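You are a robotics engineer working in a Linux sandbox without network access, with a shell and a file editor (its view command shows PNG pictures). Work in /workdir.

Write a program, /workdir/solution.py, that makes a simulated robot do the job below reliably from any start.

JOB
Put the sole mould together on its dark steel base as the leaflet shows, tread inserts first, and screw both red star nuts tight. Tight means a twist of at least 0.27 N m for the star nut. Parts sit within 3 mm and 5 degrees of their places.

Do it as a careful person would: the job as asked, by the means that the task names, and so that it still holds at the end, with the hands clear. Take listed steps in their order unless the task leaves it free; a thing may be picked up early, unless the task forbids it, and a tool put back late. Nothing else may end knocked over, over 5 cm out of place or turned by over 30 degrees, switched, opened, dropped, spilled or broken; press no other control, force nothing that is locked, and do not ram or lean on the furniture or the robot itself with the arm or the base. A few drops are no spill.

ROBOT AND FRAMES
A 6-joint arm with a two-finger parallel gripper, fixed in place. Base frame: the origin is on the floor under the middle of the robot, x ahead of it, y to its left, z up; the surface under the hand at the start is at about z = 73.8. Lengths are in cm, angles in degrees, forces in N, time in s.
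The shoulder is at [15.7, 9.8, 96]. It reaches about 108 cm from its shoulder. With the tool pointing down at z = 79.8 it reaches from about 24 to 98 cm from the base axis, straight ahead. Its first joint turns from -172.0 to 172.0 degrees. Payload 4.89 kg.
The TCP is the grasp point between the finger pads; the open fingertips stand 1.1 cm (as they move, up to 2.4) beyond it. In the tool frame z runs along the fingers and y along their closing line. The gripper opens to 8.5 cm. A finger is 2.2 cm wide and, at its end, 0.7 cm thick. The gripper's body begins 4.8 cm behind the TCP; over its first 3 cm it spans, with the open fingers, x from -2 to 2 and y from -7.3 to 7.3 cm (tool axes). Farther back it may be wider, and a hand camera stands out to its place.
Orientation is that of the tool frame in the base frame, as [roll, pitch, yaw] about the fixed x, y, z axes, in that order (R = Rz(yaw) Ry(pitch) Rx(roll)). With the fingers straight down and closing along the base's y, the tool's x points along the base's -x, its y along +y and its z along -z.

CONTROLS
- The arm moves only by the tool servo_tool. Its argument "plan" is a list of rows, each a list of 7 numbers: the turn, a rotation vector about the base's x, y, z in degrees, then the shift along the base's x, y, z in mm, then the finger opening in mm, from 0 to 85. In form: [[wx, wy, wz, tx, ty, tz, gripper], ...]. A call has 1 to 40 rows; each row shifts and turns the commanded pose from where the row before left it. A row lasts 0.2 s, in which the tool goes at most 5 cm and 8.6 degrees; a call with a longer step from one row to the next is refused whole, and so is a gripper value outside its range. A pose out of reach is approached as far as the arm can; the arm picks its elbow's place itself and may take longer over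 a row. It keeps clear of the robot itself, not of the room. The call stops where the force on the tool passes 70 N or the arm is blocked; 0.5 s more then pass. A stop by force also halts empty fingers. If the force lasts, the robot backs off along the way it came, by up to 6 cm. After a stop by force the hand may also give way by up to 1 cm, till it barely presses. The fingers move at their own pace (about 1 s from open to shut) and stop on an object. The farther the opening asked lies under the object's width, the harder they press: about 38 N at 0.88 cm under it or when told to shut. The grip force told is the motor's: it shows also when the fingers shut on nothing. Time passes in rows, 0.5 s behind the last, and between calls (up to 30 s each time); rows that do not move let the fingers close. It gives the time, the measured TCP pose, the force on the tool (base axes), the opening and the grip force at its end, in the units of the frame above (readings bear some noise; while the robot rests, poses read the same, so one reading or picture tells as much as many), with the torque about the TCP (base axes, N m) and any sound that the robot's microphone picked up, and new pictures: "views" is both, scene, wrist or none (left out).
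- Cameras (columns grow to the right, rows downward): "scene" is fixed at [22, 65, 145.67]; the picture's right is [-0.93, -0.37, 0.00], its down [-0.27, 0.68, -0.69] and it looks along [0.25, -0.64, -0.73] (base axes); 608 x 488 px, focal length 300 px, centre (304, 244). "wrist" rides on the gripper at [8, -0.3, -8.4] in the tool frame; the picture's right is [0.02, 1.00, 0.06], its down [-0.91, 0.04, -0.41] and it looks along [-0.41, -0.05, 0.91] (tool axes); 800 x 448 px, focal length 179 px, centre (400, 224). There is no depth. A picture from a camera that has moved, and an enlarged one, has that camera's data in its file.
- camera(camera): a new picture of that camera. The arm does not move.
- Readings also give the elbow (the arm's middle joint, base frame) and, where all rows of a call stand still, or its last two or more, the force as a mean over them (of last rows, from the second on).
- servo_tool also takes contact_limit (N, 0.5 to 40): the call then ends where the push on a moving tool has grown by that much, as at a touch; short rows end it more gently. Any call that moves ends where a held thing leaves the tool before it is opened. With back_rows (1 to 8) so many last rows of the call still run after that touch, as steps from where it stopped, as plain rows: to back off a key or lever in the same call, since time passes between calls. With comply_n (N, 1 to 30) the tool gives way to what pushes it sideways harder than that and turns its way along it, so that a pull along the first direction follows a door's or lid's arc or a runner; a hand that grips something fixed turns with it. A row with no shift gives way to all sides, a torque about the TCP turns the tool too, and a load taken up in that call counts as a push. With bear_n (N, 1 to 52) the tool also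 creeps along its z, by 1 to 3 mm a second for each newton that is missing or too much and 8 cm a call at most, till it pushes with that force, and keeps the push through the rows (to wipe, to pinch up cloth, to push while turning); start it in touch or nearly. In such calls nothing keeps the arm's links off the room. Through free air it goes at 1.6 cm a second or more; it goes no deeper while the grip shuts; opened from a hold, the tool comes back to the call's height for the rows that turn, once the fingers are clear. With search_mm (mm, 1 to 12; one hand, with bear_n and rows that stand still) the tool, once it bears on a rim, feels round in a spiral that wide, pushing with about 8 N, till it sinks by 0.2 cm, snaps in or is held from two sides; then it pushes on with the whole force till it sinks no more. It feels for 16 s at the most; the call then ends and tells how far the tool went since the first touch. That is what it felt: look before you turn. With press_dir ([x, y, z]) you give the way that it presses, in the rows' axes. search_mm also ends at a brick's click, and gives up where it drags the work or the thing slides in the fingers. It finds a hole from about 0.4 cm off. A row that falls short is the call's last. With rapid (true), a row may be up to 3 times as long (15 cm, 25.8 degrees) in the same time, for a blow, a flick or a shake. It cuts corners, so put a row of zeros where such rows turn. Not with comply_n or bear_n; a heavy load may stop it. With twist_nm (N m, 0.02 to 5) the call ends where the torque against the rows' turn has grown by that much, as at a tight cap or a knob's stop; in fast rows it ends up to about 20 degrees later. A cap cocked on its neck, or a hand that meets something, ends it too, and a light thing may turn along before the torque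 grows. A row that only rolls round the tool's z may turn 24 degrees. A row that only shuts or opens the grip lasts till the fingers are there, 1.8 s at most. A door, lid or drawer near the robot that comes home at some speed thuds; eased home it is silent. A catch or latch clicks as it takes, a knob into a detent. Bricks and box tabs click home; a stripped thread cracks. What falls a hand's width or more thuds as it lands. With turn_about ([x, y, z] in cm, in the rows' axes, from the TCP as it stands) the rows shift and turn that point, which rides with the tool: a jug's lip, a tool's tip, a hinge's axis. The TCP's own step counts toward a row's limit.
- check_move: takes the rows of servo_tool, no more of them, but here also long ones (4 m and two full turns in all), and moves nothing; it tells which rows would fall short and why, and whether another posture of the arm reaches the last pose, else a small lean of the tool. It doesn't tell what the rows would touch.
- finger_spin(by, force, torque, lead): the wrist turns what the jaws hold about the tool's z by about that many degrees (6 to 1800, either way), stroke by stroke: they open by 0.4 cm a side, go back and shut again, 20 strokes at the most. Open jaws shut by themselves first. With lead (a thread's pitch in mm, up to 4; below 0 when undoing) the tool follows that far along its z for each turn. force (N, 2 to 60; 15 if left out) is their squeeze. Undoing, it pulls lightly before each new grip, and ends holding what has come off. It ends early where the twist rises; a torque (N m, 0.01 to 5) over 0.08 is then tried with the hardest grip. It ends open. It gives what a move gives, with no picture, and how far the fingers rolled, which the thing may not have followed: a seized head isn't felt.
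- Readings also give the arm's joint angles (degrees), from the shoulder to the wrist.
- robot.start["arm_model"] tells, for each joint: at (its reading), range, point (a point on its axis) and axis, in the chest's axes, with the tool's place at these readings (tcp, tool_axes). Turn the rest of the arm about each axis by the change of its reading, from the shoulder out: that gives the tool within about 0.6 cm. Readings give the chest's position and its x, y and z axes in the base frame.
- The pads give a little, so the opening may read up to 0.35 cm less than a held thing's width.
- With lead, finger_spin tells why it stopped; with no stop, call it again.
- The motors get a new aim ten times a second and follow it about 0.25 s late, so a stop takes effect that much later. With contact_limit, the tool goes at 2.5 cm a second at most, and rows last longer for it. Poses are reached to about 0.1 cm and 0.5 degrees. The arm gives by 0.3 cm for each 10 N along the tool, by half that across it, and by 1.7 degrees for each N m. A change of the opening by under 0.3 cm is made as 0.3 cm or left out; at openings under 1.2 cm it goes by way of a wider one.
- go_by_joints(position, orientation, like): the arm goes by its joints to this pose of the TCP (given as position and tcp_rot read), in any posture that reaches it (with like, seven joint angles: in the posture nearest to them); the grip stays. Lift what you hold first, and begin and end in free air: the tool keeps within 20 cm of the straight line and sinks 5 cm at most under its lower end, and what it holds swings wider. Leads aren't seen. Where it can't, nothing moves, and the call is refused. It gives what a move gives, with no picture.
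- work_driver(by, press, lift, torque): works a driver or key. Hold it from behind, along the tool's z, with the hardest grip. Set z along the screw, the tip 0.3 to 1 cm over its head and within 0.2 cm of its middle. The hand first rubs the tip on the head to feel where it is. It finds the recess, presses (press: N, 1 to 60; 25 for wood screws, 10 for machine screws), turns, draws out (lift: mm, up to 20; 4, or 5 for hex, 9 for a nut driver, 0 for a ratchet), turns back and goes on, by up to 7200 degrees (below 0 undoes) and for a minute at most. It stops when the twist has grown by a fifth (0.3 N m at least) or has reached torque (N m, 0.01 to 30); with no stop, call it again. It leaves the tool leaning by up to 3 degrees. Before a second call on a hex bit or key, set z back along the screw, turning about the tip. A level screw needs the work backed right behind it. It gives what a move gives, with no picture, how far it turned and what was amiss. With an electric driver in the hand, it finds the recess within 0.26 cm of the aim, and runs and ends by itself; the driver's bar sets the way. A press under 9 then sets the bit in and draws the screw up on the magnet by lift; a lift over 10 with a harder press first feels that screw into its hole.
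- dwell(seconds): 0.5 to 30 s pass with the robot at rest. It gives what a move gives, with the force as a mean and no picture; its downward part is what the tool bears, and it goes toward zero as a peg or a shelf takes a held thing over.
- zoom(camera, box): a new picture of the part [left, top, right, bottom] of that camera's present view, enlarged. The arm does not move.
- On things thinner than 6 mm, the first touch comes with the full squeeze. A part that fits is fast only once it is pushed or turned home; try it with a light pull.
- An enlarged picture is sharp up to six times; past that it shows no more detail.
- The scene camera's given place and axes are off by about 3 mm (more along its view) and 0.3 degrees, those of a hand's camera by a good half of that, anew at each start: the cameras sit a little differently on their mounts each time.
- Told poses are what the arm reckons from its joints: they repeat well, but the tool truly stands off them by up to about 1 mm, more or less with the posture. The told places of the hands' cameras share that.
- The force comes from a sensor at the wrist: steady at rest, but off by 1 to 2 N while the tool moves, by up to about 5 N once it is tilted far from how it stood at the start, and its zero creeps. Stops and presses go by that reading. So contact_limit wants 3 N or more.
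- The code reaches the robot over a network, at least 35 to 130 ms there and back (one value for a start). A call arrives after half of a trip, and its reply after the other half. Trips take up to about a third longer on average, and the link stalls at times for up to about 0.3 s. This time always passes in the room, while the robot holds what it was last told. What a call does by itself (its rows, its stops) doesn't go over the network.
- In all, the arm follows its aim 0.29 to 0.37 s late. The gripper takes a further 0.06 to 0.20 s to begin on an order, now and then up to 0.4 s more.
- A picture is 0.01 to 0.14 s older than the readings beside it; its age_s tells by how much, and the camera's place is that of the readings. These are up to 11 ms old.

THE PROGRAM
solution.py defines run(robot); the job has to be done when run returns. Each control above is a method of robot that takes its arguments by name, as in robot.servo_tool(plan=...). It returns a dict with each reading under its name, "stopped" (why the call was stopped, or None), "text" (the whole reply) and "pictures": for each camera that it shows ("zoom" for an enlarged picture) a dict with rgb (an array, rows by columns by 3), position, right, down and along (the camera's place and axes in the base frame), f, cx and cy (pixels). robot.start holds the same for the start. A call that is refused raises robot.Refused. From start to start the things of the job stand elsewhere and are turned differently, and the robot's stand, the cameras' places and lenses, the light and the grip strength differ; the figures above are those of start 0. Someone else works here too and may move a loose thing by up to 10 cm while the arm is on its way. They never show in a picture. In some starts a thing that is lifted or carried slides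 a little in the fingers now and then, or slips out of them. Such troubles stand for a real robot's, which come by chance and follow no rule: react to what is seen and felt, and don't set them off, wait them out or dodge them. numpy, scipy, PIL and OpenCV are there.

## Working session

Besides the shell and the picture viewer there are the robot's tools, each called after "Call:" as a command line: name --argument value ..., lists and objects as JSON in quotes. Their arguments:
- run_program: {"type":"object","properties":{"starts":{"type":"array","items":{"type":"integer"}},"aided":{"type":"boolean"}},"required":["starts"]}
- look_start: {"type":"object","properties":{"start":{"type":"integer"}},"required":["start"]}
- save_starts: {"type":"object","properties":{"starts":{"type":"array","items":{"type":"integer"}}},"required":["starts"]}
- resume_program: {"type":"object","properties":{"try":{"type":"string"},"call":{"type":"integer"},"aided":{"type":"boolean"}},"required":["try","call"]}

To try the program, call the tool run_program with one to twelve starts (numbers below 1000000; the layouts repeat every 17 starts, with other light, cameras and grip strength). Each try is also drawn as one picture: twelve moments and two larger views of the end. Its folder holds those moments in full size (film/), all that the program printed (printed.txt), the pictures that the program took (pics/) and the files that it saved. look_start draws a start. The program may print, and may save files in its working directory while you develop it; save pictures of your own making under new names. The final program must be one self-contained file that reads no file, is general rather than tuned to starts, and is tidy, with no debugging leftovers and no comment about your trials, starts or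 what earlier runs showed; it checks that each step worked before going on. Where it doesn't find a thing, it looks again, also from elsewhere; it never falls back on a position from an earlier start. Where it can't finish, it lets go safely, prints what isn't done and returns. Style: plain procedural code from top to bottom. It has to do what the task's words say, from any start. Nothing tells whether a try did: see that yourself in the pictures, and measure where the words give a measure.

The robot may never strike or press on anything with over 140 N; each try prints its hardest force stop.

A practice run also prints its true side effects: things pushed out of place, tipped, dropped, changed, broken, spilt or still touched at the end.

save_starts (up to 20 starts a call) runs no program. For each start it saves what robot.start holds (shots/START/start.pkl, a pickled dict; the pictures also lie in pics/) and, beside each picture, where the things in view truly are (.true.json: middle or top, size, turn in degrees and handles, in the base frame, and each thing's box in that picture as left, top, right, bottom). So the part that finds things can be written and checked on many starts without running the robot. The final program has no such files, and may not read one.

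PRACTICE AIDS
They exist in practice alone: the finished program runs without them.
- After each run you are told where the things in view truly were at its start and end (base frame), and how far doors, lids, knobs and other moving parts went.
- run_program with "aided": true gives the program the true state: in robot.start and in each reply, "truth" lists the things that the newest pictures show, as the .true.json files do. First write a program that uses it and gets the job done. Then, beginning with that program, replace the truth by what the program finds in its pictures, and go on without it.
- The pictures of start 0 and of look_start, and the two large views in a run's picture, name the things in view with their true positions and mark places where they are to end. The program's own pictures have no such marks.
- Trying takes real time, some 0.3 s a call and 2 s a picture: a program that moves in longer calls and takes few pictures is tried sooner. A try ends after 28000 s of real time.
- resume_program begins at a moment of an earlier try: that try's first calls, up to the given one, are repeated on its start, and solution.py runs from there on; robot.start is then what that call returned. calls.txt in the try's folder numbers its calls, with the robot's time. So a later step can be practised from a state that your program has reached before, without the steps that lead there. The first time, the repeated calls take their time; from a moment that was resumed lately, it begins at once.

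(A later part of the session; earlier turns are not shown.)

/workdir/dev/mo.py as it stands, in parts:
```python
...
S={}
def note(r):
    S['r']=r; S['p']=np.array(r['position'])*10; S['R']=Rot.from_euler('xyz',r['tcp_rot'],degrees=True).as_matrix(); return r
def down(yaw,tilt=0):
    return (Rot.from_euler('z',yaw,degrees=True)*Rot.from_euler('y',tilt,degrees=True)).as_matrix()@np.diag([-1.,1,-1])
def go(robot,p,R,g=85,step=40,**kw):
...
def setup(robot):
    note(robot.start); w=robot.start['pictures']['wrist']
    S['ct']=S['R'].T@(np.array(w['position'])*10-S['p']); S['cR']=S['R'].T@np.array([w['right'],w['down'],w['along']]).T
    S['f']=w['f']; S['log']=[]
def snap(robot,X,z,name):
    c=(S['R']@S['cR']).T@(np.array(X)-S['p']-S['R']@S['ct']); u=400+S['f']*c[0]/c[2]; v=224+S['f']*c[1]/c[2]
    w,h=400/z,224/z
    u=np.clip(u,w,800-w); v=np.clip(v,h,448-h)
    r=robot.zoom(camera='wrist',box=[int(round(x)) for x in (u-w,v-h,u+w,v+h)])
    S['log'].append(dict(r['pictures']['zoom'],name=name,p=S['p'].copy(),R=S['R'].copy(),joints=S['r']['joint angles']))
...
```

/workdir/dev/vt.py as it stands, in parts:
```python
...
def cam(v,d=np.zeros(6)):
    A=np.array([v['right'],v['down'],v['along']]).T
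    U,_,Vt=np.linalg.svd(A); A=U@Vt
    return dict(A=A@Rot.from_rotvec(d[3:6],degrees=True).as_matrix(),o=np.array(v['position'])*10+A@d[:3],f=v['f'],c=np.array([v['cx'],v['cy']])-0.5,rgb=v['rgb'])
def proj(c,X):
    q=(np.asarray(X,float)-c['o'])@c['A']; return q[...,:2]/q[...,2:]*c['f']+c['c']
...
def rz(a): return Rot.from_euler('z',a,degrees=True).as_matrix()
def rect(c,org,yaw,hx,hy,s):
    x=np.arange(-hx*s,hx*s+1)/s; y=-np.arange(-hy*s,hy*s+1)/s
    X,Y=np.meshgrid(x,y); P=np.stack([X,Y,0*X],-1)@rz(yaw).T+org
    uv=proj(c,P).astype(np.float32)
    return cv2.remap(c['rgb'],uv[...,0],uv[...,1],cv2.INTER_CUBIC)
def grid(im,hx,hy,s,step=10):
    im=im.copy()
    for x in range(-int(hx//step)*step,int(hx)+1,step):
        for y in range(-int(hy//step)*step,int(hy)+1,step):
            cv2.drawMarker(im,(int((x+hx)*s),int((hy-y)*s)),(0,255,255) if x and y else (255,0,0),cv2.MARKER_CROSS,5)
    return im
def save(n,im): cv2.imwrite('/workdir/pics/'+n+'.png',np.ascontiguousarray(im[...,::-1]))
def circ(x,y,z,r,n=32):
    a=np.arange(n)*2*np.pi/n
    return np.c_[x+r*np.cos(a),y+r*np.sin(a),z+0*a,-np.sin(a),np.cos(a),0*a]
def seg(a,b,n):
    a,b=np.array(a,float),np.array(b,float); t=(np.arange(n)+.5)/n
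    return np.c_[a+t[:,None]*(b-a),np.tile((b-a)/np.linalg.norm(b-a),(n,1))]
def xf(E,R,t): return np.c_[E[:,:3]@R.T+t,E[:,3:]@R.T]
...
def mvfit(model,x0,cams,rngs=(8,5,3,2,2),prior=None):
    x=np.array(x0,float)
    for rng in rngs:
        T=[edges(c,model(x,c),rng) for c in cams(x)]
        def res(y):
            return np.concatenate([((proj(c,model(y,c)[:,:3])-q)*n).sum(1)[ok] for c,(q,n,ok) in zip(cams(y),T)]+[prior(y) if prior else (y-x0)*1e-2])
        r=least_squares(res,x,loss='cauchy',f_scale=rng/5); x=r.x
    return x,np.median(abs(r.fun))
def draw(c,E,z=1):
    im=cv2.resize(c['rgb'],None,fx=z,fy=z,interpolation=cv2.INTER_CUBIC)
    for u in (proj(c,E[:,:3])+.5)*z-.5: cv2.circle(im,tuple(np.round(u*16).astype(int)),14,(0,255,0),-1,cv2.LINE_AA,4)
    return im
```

View /workdir/pics/a.png

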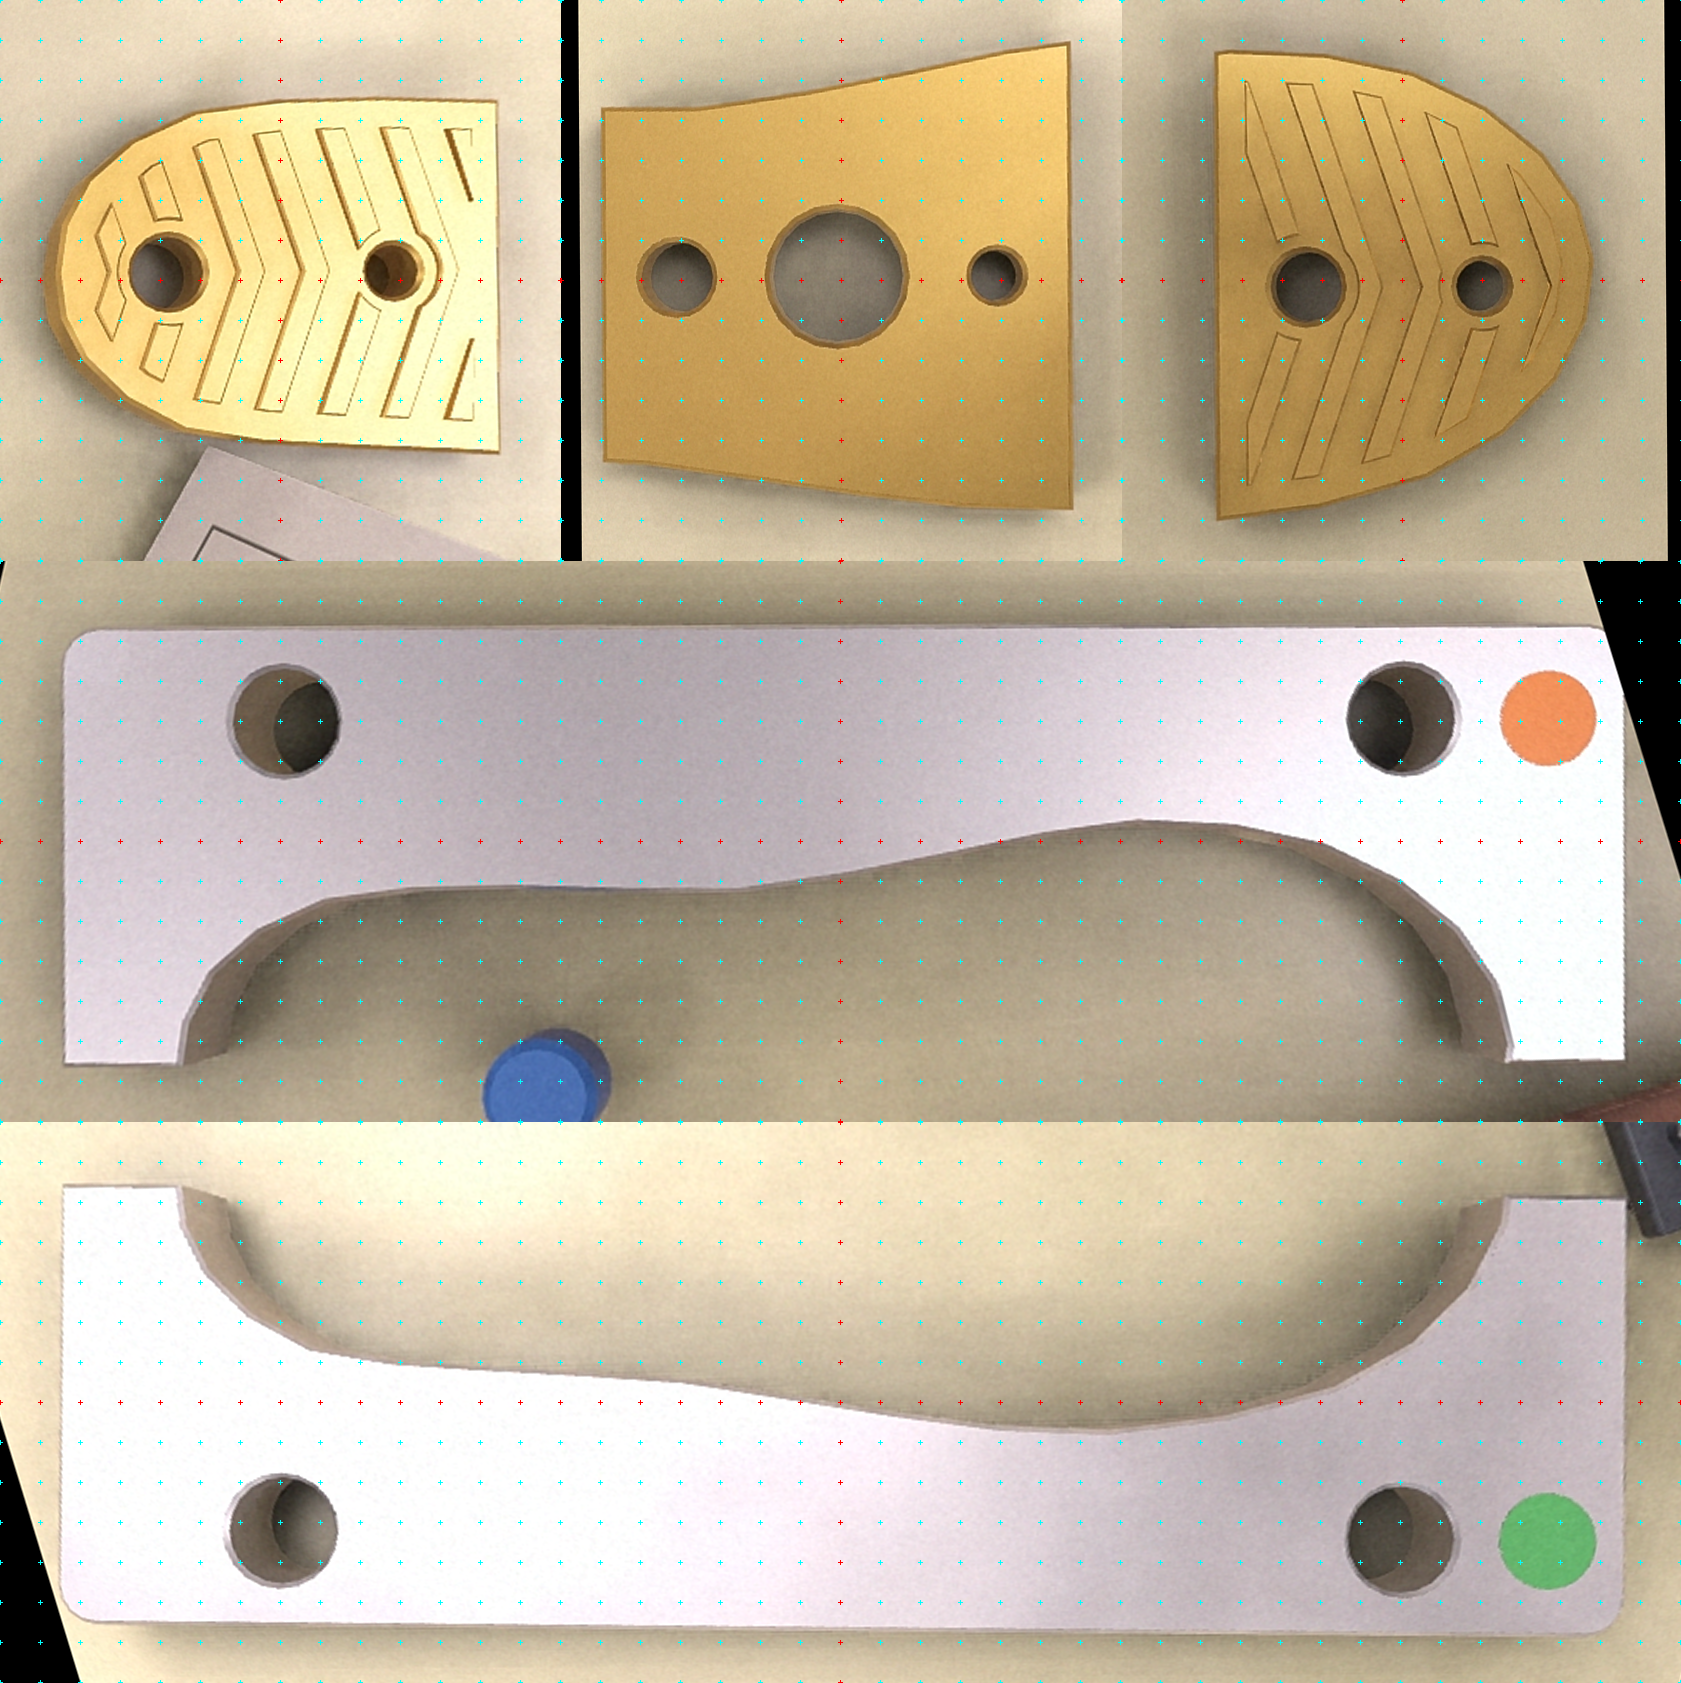

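View /workdir/pics/b.png

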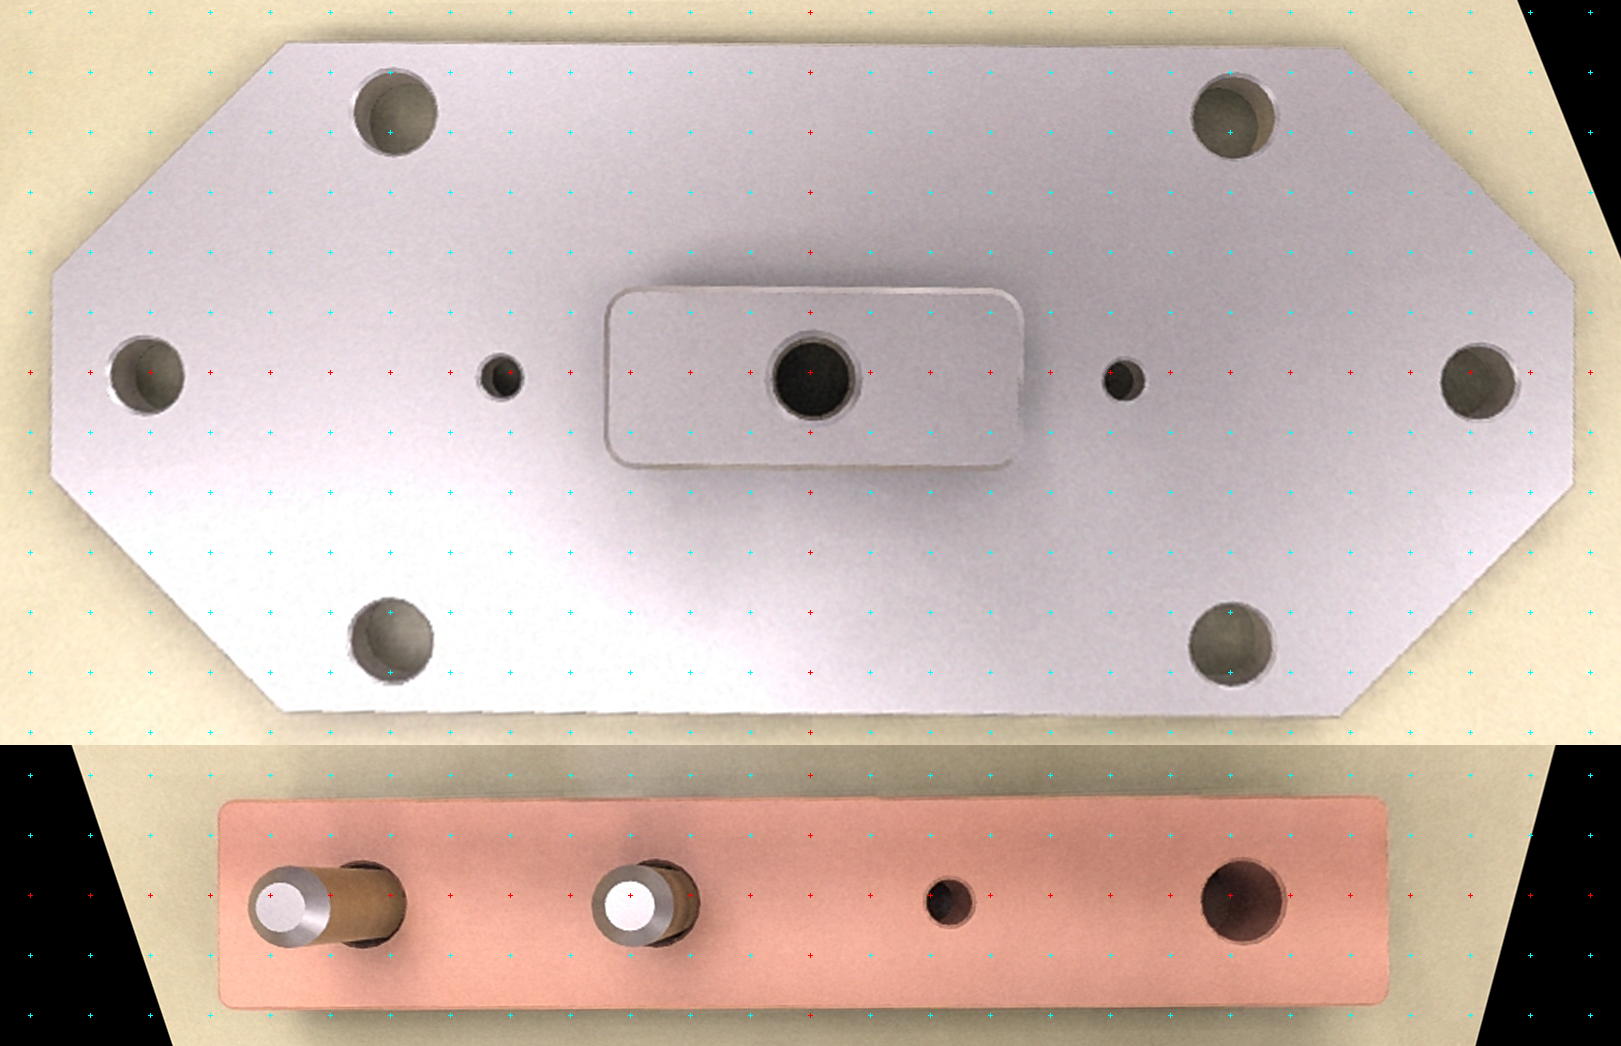

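```bash
cd /workdir/dev; cat > cal4.py <<'EOF'
from vt import *
np.set_printoptions(suppress=True,precision=2,linewidth=150)
L=pickle.load(open('/workdir/runs/006_start0/log.pkl','rb'))
x=np.load('x0.npy')
N={v['name']:cam(v,x[:6]) for v in L}
def px(P,o,o2): return [((u-o[0])/8+o2[0],(o[1]-v)/8+o2[1]) for u,v in P]
parts={
'heel':([939,257,746],10,px([(498,100),(380,97),(280,101),(195,115),(135,143),(90,182),(67,222),(61,272),(67,315),(88,355),(130,397),(186,427),(270,440),(380,447),(499,452)],(168.5,271.5),(-68,0)),[(-68,0,5),(-40,0,3.8)],((280-168.5)/8-68,(271.5-280)/8)),
'waist':([555,342,747],-34,px([(602,108),(700,107),(810,92),(910,72),(1005,52),(1070,42),(1073,509),(960,508),(850,494),(750,478),(660,466),(604,461)],(677.5,277.5),(-16,0)),[(-16,0,5),(24,0,3.8),(4,0,9)],((841-677.5)/8-16,(277.5-280)/8)),
'toe':([728,405,746],-149,px([(1215,52),(1235,51),(1325,56),(1410,74),(1485,107),(1540,152),(1578,205),(1593,268),(1586,325),(1557,378),(1505,432),(1425,477),(1320,505),(1217,520)],(1307,287),(46,0)),[(46,0,5),(68,0,3.8)],((1402-1307)/8+46,(287-280)/8)),
'orange':([714,-462,752],67,px([(63,1064),(62,660),(72,638),(95,628),(1592,626),(1615,636),(1625,660),(1625,1060),(1508,1061),(1498,988),(1460,930),(1402,880),(1325,844),(1237,825),(1140,821),(1040,835),(945,855),(845,875),(740,889),(630,889),(520,886),(415,889),(325,900),(258,929),(212,970),(187,1015),(181,1064)],(283.5,721.5),(-70,44)),[(-70,44,7.2),(70,44,7.2),(88,44,6)],((840-283.5)/8-70,44-(841-720)/8)),
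'green':([672,228,752],-115,px([(62,1185),(61,1590),(70,1612),(95,1622),(1592,1633),(1613,1625),(1623,1600),(1626,1196),(1507,1196),(1503,1228),(1470,1288),(1415,1342),(1335,1388),(1225,1418),(1110,1433),(1000,1429),(890,1414),(790,1397),(690,1383),(590,1376),(490,1370),(395,1364),(310,1349),(250,1316),(205,1270),(185,1228),(180,1186)],(280.5,1530.5),(-70,-44)),[(-70,-44,7.2),(70,-44,7.2),(88,-44,6)],((840-280.5)/8-70,-44-(1402-1535)/8)),
}
ims=[]
for n,(X,yw,P,H,c0) in parts.items():
    c=N[n]; org=np.array(X)-rz(yw)@[*c0,0]
    if n=='green': yw-=.45; P=(np.array(P)-[-70,-44])@rz(.45)[:2,:2].T+[-70,-44]
    y,e=mvfit(lambda y,c:xf(np.vstack([circ(a,b,0,r) for a,b,r in H]),rz(y[3]),y[:3]),[*org,yw],lambda y:[c,N[n+'_side']],(4,3,2,1.5,1.5))
    print(n,y,round(e,2),'centre',y[:3]+rz(y[3])@[*c0,0])
    P=np.array(P)
    def mod(q,c):
        Q=np.c_[q.reshape(-1,2),np.full(len(P),-.4)]
        return xf(np.vstack([seg(Q[i-1],Q[i],12) for i in range(len(Q))]),rz(y[3]),y[:3])
    q,e=mvfit(mod,P.ravel(),lambda y:[c],(3,2,2),lambda q:(q-P.ravel())*1)
    print([tuple(float(round(t,1)) for t in p) for p in q.reshape(-1,2)],round(e,2))
    ims.append(draw(N[n+'_side'],np.vstack([mod(q,c),mod(q,c)-[0,0,y[2]-738-.4,0,0,0]])))
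def mod(y,c):
    a,b,cx,cy=y[4:8]
    P=np.array([(a,cy),(cx,b),(-cx,b),(-a,cy),(-a,-cy),(-cx,-b),(cx,-b),(a,-cy)]); Q=np.c_[P,np.full(8,-.4)]
    E=[seg(Q[i-1],Q[i],15) for i in range(8)]+[circ(70*s,44*t,0,y[8]) for s in(-1,1) for t in(-1,1)]+[circ(s*111,0,0,y[9]) for s in(-1,1)]+[circ(s*y[10],0,0,y[11]) for s in(-1,1)]+[circ(0,0,y[12],y[13])]
    E+=[seg([-25,s*y[14],y[12]-.7],[25,s*y[14],y[12]-.7],10) for s in(-1,1)]+[seg([s*y[15],-8,y[12]-.7],[s*y[15],8,y[12]-.7],5) for s in(-1,1)]
    return xf(np.vstack(E),rz(y[3]),y[:3])
y,e=mvfit(mod,[534.9,-357,746,166.7,127,56,88,17,7.3,6.6,52,4,16,7.2,14,32],lambda y:[N['plate'],N['plate_side']],(4,3,2,1.5)); print('plate',y,e)
ims.append(draw(N['plate_side'],mod(y,0)))
save('a',np.vstack([np.hstack(ims[i:i+2]) for i in (0,2,4)]))
EOF
time python3 cal4.py
```

```text
heel [991.9  267.74 746.36  10.38] 0.33 centre [938.92 256.96 746.36]
[(-27.0, 20.9), (-41.5, 21.4), (-54.0, 21.1), (-64.4, 19.7), (-72.2, 16.2), (-77.6, 11.5), (-80.5, 6.0), (-81.4, 0.0), (-80.7, -5.4), (-78.1, -10.5), (-73.0, -15.5), (-65.8, -19.3), (-55.6, -21.0), (-41.6, -21.7), (-26.9, -22.4)] 0.06
waist [551.45 344.92 746.69 -33.64] 0.47 centre [554.97 342.21 746.69]
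[(-24.9, 21.5), (-13.7, 20.8), (0.6, 22.8), (13.1, 25.2), (25.1, 27.7), (32.9, 28.8), (33.5, -29.5), (21.3, -29.3), (5.5, -27.3), (-6.9, -24.7), (-18.2, -23.7), (-25.0, -23.1)] 0.13
toe [ 777.43  435.4   746.32 -149.33] 0.3 centre [728.09 405.13 746.32]
[(34.8, 29.1), (36.9, 29.2), (48.2, 28.7), (59.0, 26.5), (67.7, 22.4), (75.4, 17.0), (80.0, 10.5), (81.9, 3.6), (81.0, -3.9), (78.1, -9.8), (70.3, -17.8), (61.0, -23.2), (47.7, -27.0), (35.4, -28.7)] 0.09
orange [ 740.75 -472.61  751.67   67.12] 0.33 centre [ 713.98 -461.79  751.67]
[(-98.0, 1.2), (-98.1, 51.9), (-96.6, 54.5), (-94.0, 55.5), (93.4, 55.5), (96.4, 54.7), (97.7, 51.7), (97.7, 1.2), (83.1, 1.2), (82.4, 10.0), (77.1, 17.8), (69.7, 23.8), (60.2, 28.4), (49.0, 30.8), (36.9, 31.5), (24.6, 29.9), (12.7, 27.4), (0.2, 24.9), (-13.2, 23.0), (-26.7, 23.0), (-40.5, 23.4), (-53.7, 23.2), (-65.2, 21.8), (-73.7, 18.0), (-79.8, 12.8), (-82.4, 8.0), (-83.1, 1.1)] 0.07
green [ 696.32  215.9   751.78 -115.36] 0.47 centre [671.61 227.68 751.78]
[(-98.0, -0.9), (-98.1, -51.8), (-96.2, -54.4), (-93.4, -55.1), (94.0, -55.5), (96.6, -54.3), (97.7, -51.0), (97.9, -1.2), (82.5, -1.1), (82.1, -4.4), (78.1, -12.2), (71.3, -19.1), (61.4, -24.8), (47.8, -28.5), (33.7, -30.3), (19.8, -30.6), (6.1, -28.9), (-6.5, -27.0), (-19.1, -25.0), (-31.5, -24.1), (-44.0, -23.5), (-56.0, -22.9), (-67.0, -21.1), (-74.9, -17.0), (-80.5, -11.6), (-82.6, -7.5), (-83.2, -0.8)] 0.08
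plate [ 534.88 -356.84  745.52  166.71  127.31   56.04   88.28   16.91    6.9     6.19   52.03    3.41   16.02    6.34   14.08   31.25] 0.3094550246934165
real	0m3.215s
user	0m5.383s
sys	0m0.088s
```

View /workdir/pics/a.png

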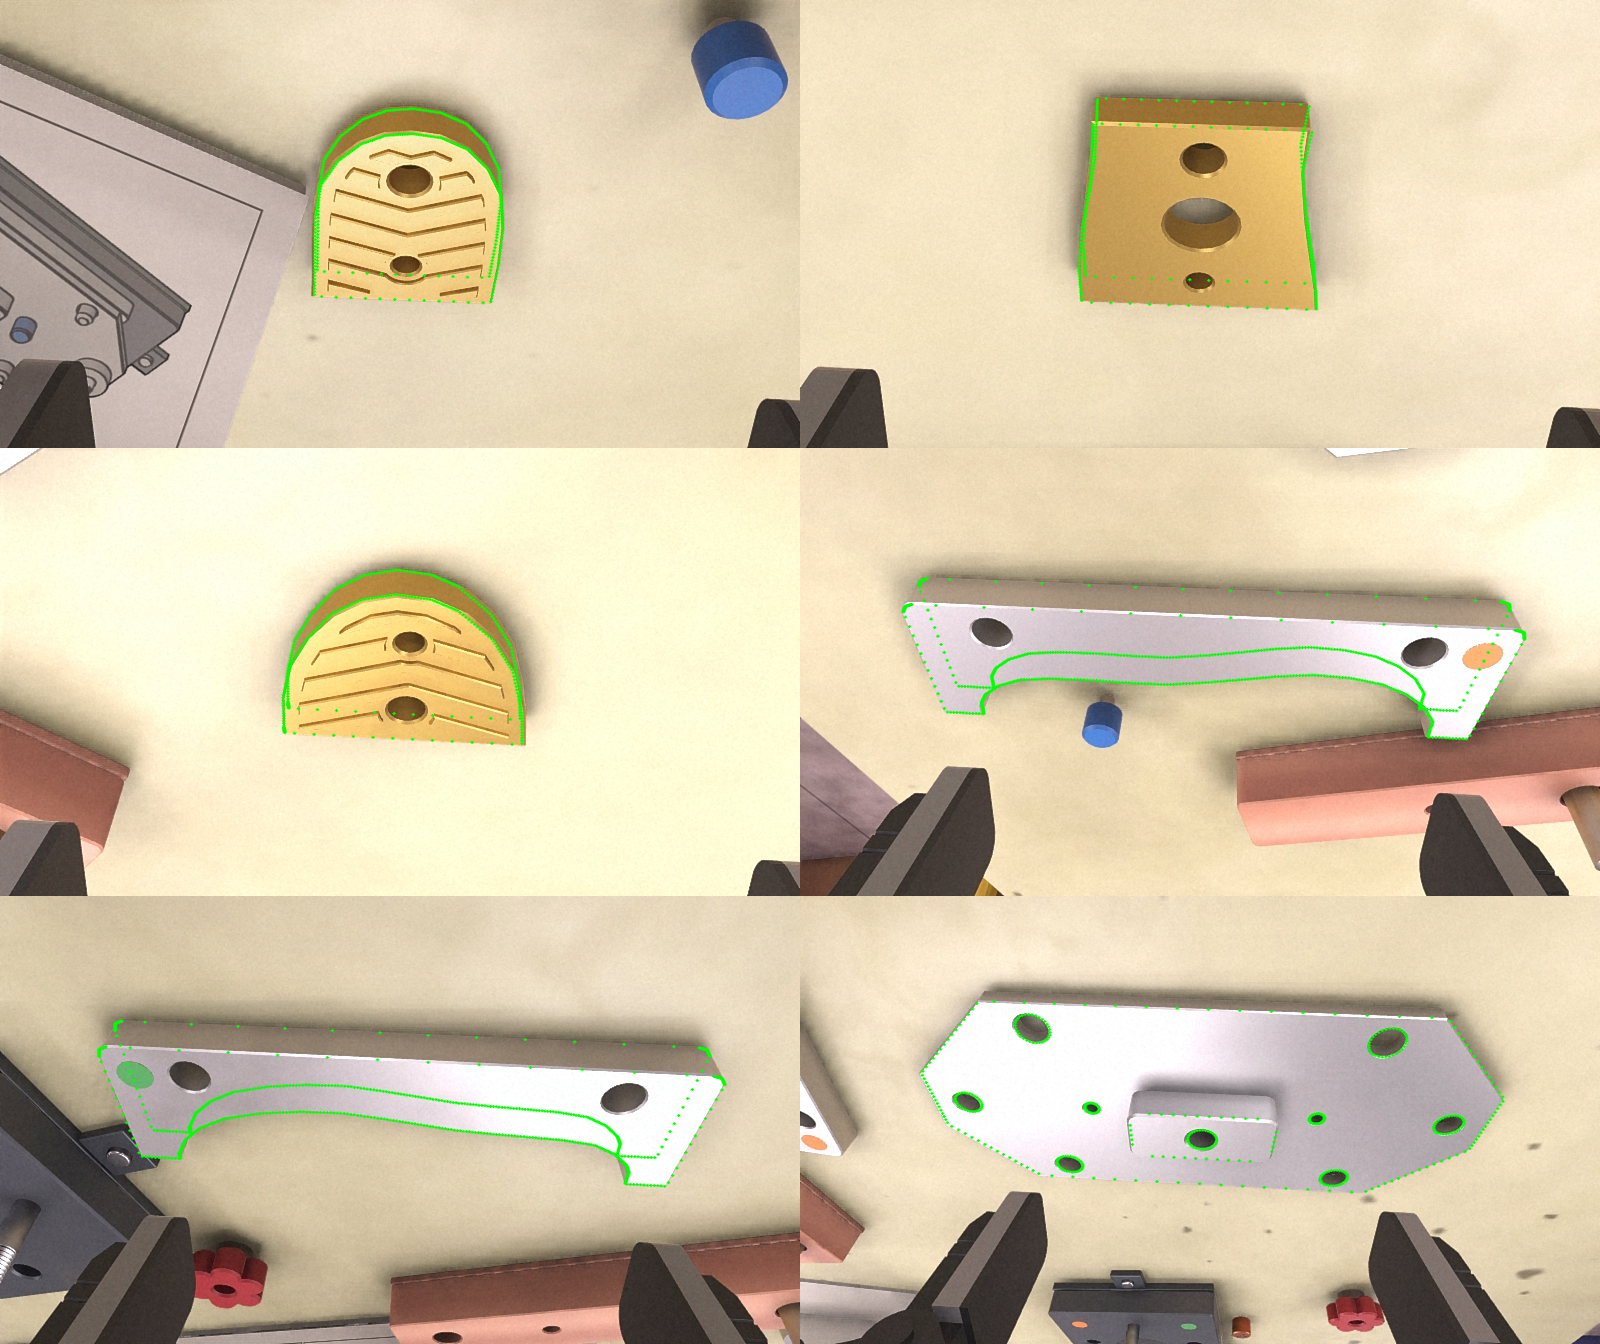

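```bash
cd /workdir/dev; cat > cal5.py <<'EOF'
from vt import *
np.set_printoptions(suppress=True,precision=2,linewidth=150)
L=pickle.load(open('/workdir/runs/006_start0/log.pkl','rb'))
x=np.load('x0.npy')
N={v['name']:cam(v,x[:6]) for v in L}
ims=[]
for n,X,prof in [('slug',(554,-89),[(7.4,12.5),(8,12),(8,1)]),('collar',(490,8),[(14,8.8),(14,0),(5.6,9)]),('vent2',(728,-508),[(6,20),(7,19),(7,7.5),(3,1)]),('bush',(926,398),[(11,32),(12,31),(12,22),(6,1),(3,32)]),('pin',(822,292),[(3.5,54),(6,51.5),(6,24)]),('nut',(744,105),[(6,21),(20,20),(20,10),(9,0)])]:
    y,e=mvfit(lambda y,c:circ(*y),[*X,738+prof[0][1],prof[0][0]],lambda y:[N[n],N[n+'_side']],(5,3,2,2)); print(n,y-[0,0,738,0],round(e,2))
    c=N[n+'_side']; im=draw(c,np.vstack([circ(y[0],y[1],738+z,r) for r,z in prof]),2)
    u=(proj(c,[*X,738+prof[0][1]-8])*2).astype(int); ims.append(im[u[1]-230:u[1]+230,u[0]-230:u[0]+230])
ims.append(grid(rect(N['nut'],[*y[:2],758],82,23,23,10),23,23,10,5)[:460,:460])
def mod(y,c): return xf(np.vstack([circ(25,0,0,y[4]),circ(75,0,0,y[5])]+[seg([-90,s*y[7],-.5],[90,s*y[7],-.5],30) for s in (-1,1)]+[seg([s*y[6],-14,-.5],[s*y[6],14,-.5],8) for s in (-1,1)]),rz(y[3]),y[:3])
y,e=mvfit(mod,[819,268,762,-95.8,4,7,100,18],lambda y:[N['rack'],N['rack_side']],(10,6,4,3,2,2)); print('rack',y-[0,0,738,0,0,0,0,0],e)
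print('rack in base',rz(x[9]).T@(y[:3]-x[6:9]))
ims.append(cv2.resize(draw(N['rack_side'],mod(y,0))[:,100:548],(460,460)))
save('a',np.vstack([np.hstack(ims[i:i+4]) for i in (0,4)]))
EOF
time python3 cal5.py
```

```text
slug [553.35 -88.63  13.04   7.41] 0.1
collar [488.93   8.31   8.75  14.03] 0.24
vent2 [ 727.56 -507.82   19.97    5.79] 0.18
bush [925.94 398.83  31.26  11.18] 0.44
pin [822.16 292.76  52.52   3.55] 0.06
nut [743.35 105.35  21.03   5.88] 0.42
rack [818.79 268.14  25.2  -95.79   3.89   6.89 100.4   18.1 ] 0.2439773836878465
rack in base [-320.12  144.69    2.3 ]
real	0m0.739s
user	0m0.825s
sys	0m0.089s
```

View /workdir/pics/a.png

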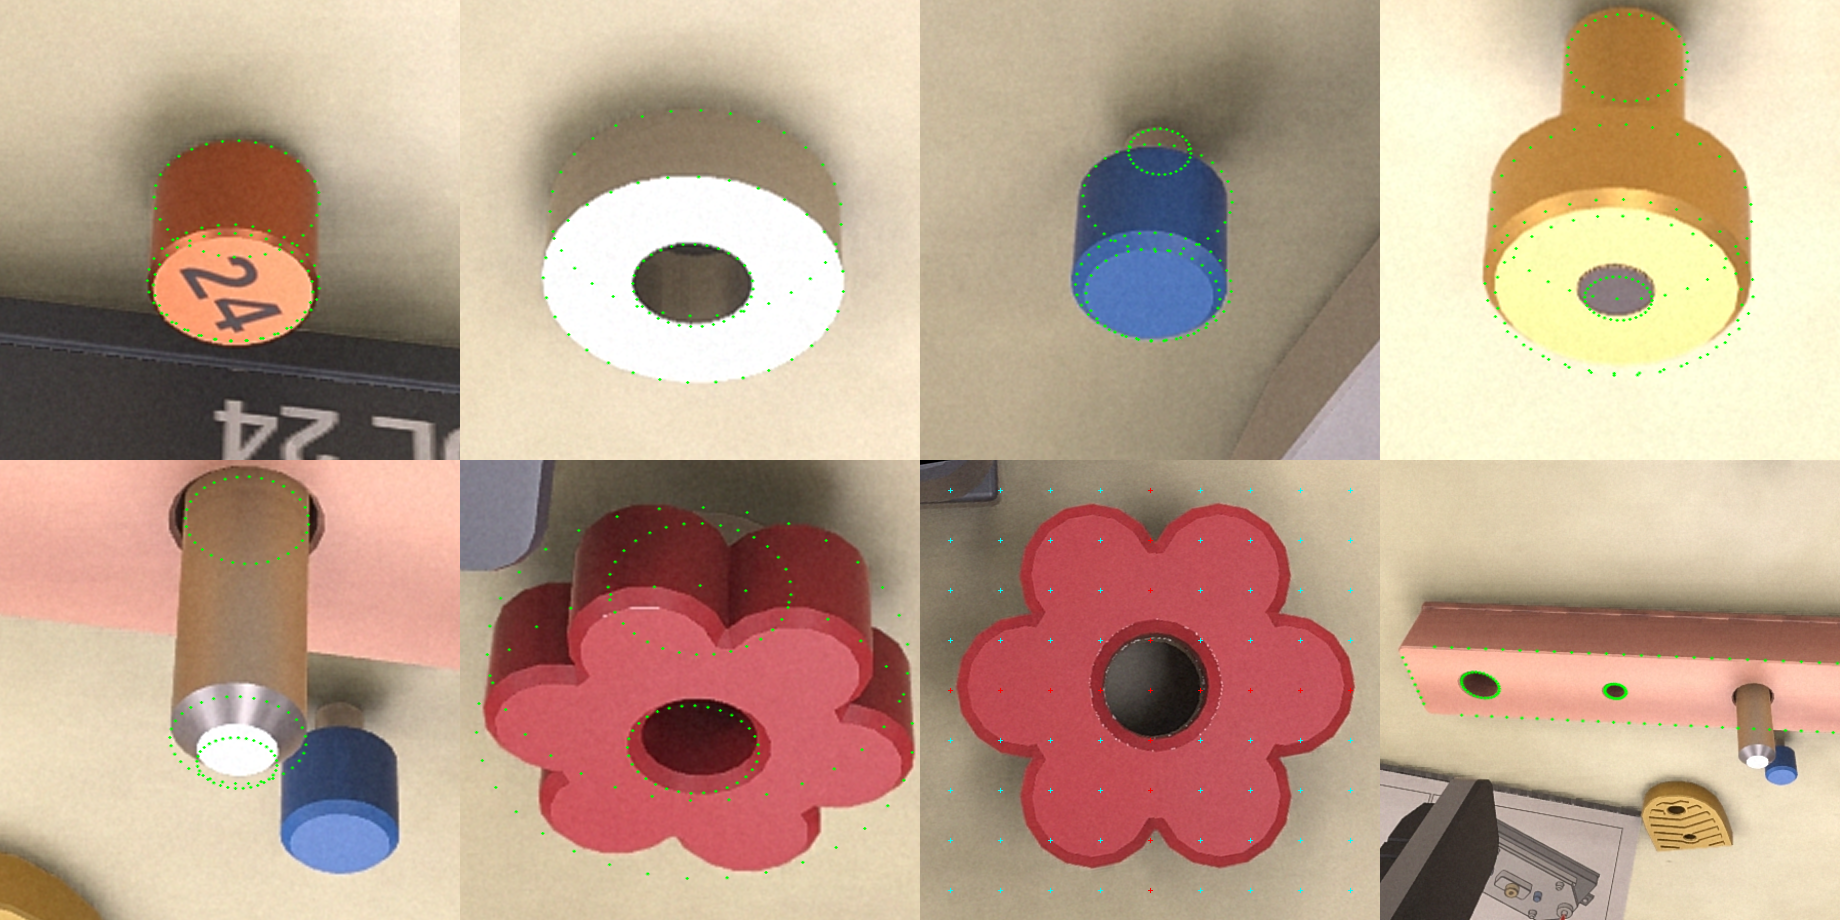

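```bash
cd /workdir; cat dev/mo.py > solution.py; cat >> solution.py <<'EOF'
def rel(robot,rows,**kw):
    p0=S['p']; t=S['r']['time']; r=note(robot.servo_tool(plan=rows,**kw))
    print(np.round(np.sum(rows,0)[:6],2),len(rows),rows[-1][6],kw,'->',np.round(S['p'],1),r['tcp_rot'],r['contact_force'],r['gripper_width'],r['grip_force'],r['stopped'],round(r['time']-t,1))
    return r
def run(robot):
    setup(robot); S['v']=1
    go(robot,[500,150,800],down(0))
    Z=[0,0,0,0,0,0,85]
    rel(robot,[Z]); rel(robot,[Z]*3)
    for d in (.2,.2,-.2,.5,-.5,1,-1):
        rel(robot,[[0,0,0,d,d,0,85]])
    for d in (.2,-.2,.5):
        rel(robot,[[d,0,d,0,0,0,85]])
    rel(robot,[[0,0,0,20,0,0,85]]*3);rel(robot,[[0,0,0,-20,0,0,85]]*3)
    rel(robot,[[0,0,0,0,0,20,85]]*2);rel(robot,[[0,0,0,0,0,-20,85]]*2)
    rel(robot,[[0,0,0,0,0,20,85]]*2);rel(robot,[[0,0,0,0,0,-4,85]]*10)
    S['v']=0
    for g,z in ((85,754),(70,758),(55,762),(40,764),(20,766),(0,766)):
        go(robot,[500,150,790],down(0),g); go(robot,[500,150,790],down(0),g);go(robot,[500,150,z],down(0),g)
        r=rel(robot,[[0,0,0,0,0,-.5,g]]*24,contact_limit=5)
        snap(robot,S['p'],2.5,'f%d'%g)
        if g in(85,20):
            print(r['text'])
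            rel(robot,[[0,0,0,0,0,0,g]]*3); rel(robot,[[0,0,0,0,0,-1,g]]*2); rel(robot,[[0,0,0,0,0,-1,g]]*2);rel(robot,[[0,0,0,0,0,0,g]]*3); rel(robot,[[0,0,0,0,0,5,g]]*2)
    for yaw in (68,-22):
      for g in (85,20):
        go(robot,[480,250,1050],down(yaw,0),g);go(robot,[480,250,1050],down(yaw,0),g)
        s=robot.start['pictures']['scene']; q=np.array([s['right'],s['down'],s['along']])@(S['p']/10+[0,0,9]-s['position']); u,v=304+s['f']*q[0]/q[2],244+s['f']*q[1]/q[2]
        r=robot.zoom(camera='scene',box=[int(u-100),int(v-80),int(u+100),int(v+80)]); S['log'].append(dict(r['pictures']['zoom'],name='s',p=S['p'],R=S['R'],g=g))
    pickle.dump(S['log'],open('log.pkl','wb'))
EOF
```

```text
(no output)
```

Call:
run_program --starts '[0]'

```text
start 0: the program ran to its end; ended at 81 s after 71 calls; force stops 0; side effects: none; picture: runs/007_start0/film.png
truly, at the start (base frame, cm): toe tread insert middle [72.8, 40.5, 74.2], turned -149.0 degrees; waist tread insert middle [55.5, 34.2, 74.2], turned -34.0 degrees; heel tread insert middle [93.9, 25.7, 74.2], turned 10.0 degrees; copper size slug middle [55.4, -8.9, 74.4], turned 26.0 degrees; green dotted mould wall middle [67.2, 22.8, 74.5], turned -115.0 degrees; orange dotted mould wall middle [71.4, -46.2, 74.5], turned 67.0 degrees; mould top plate middle [53.5, -35.8, 75.0], turned 167.0 degrees; guide pin middle [82.7, 34.2, 76.7], turned 174.0 degrees; guide pin middle [82.2, 29.2, 76.7], turned 174.0 degrees; sprue bush middle [92.6, 39.8, 75.4], turned -55.0 degrees; clamp collar middle [49.0, 0.8, 74.2], turned 75.0 degrees; guide pin middle [81.2, -30.0, 76.7], turned 174.0 degrees; guide pin middle [80.7, -34.9, 76.7], turned 174.0 degrees; vent pin middle [72.8, -50.8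, 74.8], turned 131.0 degrees; clamp collar middle [90.0, 35.9, 74.2], turned -80.0 degrees; star nut middle [74.4, 10.5, 74.8], turned 82.0 degrees
truly, at the end (base frame, cm): toe tread insert middle [72.8, 40.5, 74.2], turned -149.0 degrees; waist tread insert middle [55.5, 34.2, 74.2], turned -34.0 degrees; heel tread insert middle [93.9, 25.7, 74.2], turned 10.0 degrees; copper size slug middle [55.4, -8.9, 74.4], turned 26.0 degrees; green dotted mould wall middle [67.2, 22.8, 74.5], turned -115.0 degrees; orange dotted mould wall middle [71.4, -46.2, 74.5], turned 67.0 degrees; mould top plate middle [53.5, -35.8, 75.0], turned 167.0 degrees; guide pin middle [82.7, 34.2, 76.7], turned 174.0 degrees; guide pin middle [82.2, 29.2, 76.7], turned 174.0 degrees; sprue bush middle [92.6, 39.8, 75.4], turned -55.0 degrees; clamp collar middle [49.0, 0.8, 74.2], turned 75.0 degrees; vent pin middle [72.8, -50.8, 74.8], turned 131.0 degrees; clamp collar middle [90.0, 35.9, 74.2], turned -80.0 degrees; star nut middle [74.4, 10.5, 74.8], turned 82.0 degrees; star nut middle [46.3, -13.4, 74.8], turned -2.0 degrees
 0. -12.] 24 70 {'contact_limit': 5} -> [499.9 150.  753.6] [-179.9, -0.2, 180.0] [-0.3, -1.0, 1.8] 7.05 0.0 stopped in row 14: the force on the tool changed by as much as was asked; the commanded pose now lies on the row's line, as far along as the tool got 3.3
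[  0.   0.   0.   0.   0. -12.] 24 55 {'contact_limit': 5} -> [500.9 150.6 757.5] [-180.0, -0.1, -180.0] [-0.3, -1.0, 1.2] 5.53 0.0 stopped in row 15: the force on the tool changed by as much as was asked; the commanded pose now lies on the row's line, as far along as the tool got 3.5
[  0.   0.   0.   0.   0. -12.] 24 40 {'contact_limit': 5} -> [499.7 149.7 760. ] [-180.0, -0.1, -180.0] [-0.1, -0.6, 1.2] 4.05 0.1 stopped in row 10: the force on the tool changed by as much as was asked; the commanded pose now lies on the row's line, as far along as the tool got 2.5
[  0.   0.   0.   0.   0. -12.] 24 20 {'contact_limit': 5} -> [499.2 149.9 761.8] [-179.8, 0.4, 180.0] [-0.1, -0.5, 1.0] 2.05 0.1 stopped in row 13: the force on the tool changed by as much as was asked; the commanded pose now lies on the row's line, as far along as the tool got 3.2
time: 57.0
position: [49.92, 14.99, 76.18]
tcp_rot: [-179.8, 0.4, 180.0]
contact_force: [-0.1, -0.5, 1.0]
ft_torque: [0.08, 0.0, 0.01]
gripper_width: 2.05
grip_force: 0.1
joint angles: [2.2, 22.7, 0.0, 130.1, 153.3, 90.3, 2.2]
elbow: [22.39, 1.29, 135.23]
joints allow a turn about the tool's z of: [170.0, -170.0]
chest position: [0.01, 0.0, 95.98]
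chest axes: [[1.0, 0.0, 0.0], [0.0, 1.0, 0.0], [0.0, 0.0, 1.0]]
stopped in row 13: the force on the tool changed by as much as was asked; the commanded pose now lies on the row's line, as far along as the tool got
[0 0 0 0 0 0] 3 20 {} -> [499.2 149.9 761.8] [-179.8, 0.4, 180.0] [-0.1, -0.5, 0.9] 2.05 0.1 None 1.3
[ 0  0  0  0  0 -2] 2 20 {} -> [499.2 149.8 761.7] [-179.9, 0.3, -180.0] [-0.8, -0.9, 6.0] 2.05 0.2 None 1.0
[ 0  0  0  0  0 -2] 2 20 {} -> [499.3 149.9 761.7] [-179.9, 0.3, -179.9] [-2.0, -0.8, 11.7] 2.05 0.1 None 1.0
[0 0 0 0 0 0] 3 20 {} -> [499.3 149.9 761.7] [-179.9, 0.2, -179.9] [-2.1, -0.8, 11.7] 2.05 0.5 None 1.3
[ 0  0  0  0  0 10] 2 20 {} -> [499.2 150.  767.7] [-179.8, 0.4, 180.0] [0.2, -0.2, 0.0] 2.05 0.1 None 1.0
[  0.   0.   0.   0.   0. -12.] 24 0 {'contact_limit': 5} -> [499.8 150.2 761.3] [-180.0, -0.1, -180.0] [-0.1, -1.3, 1.5] 0.0 27.7 stopped in row 15: the force on the tool changed by as much as was asked; the commanded pose now lies on the row's line, as far along as the tool got 3.5
```

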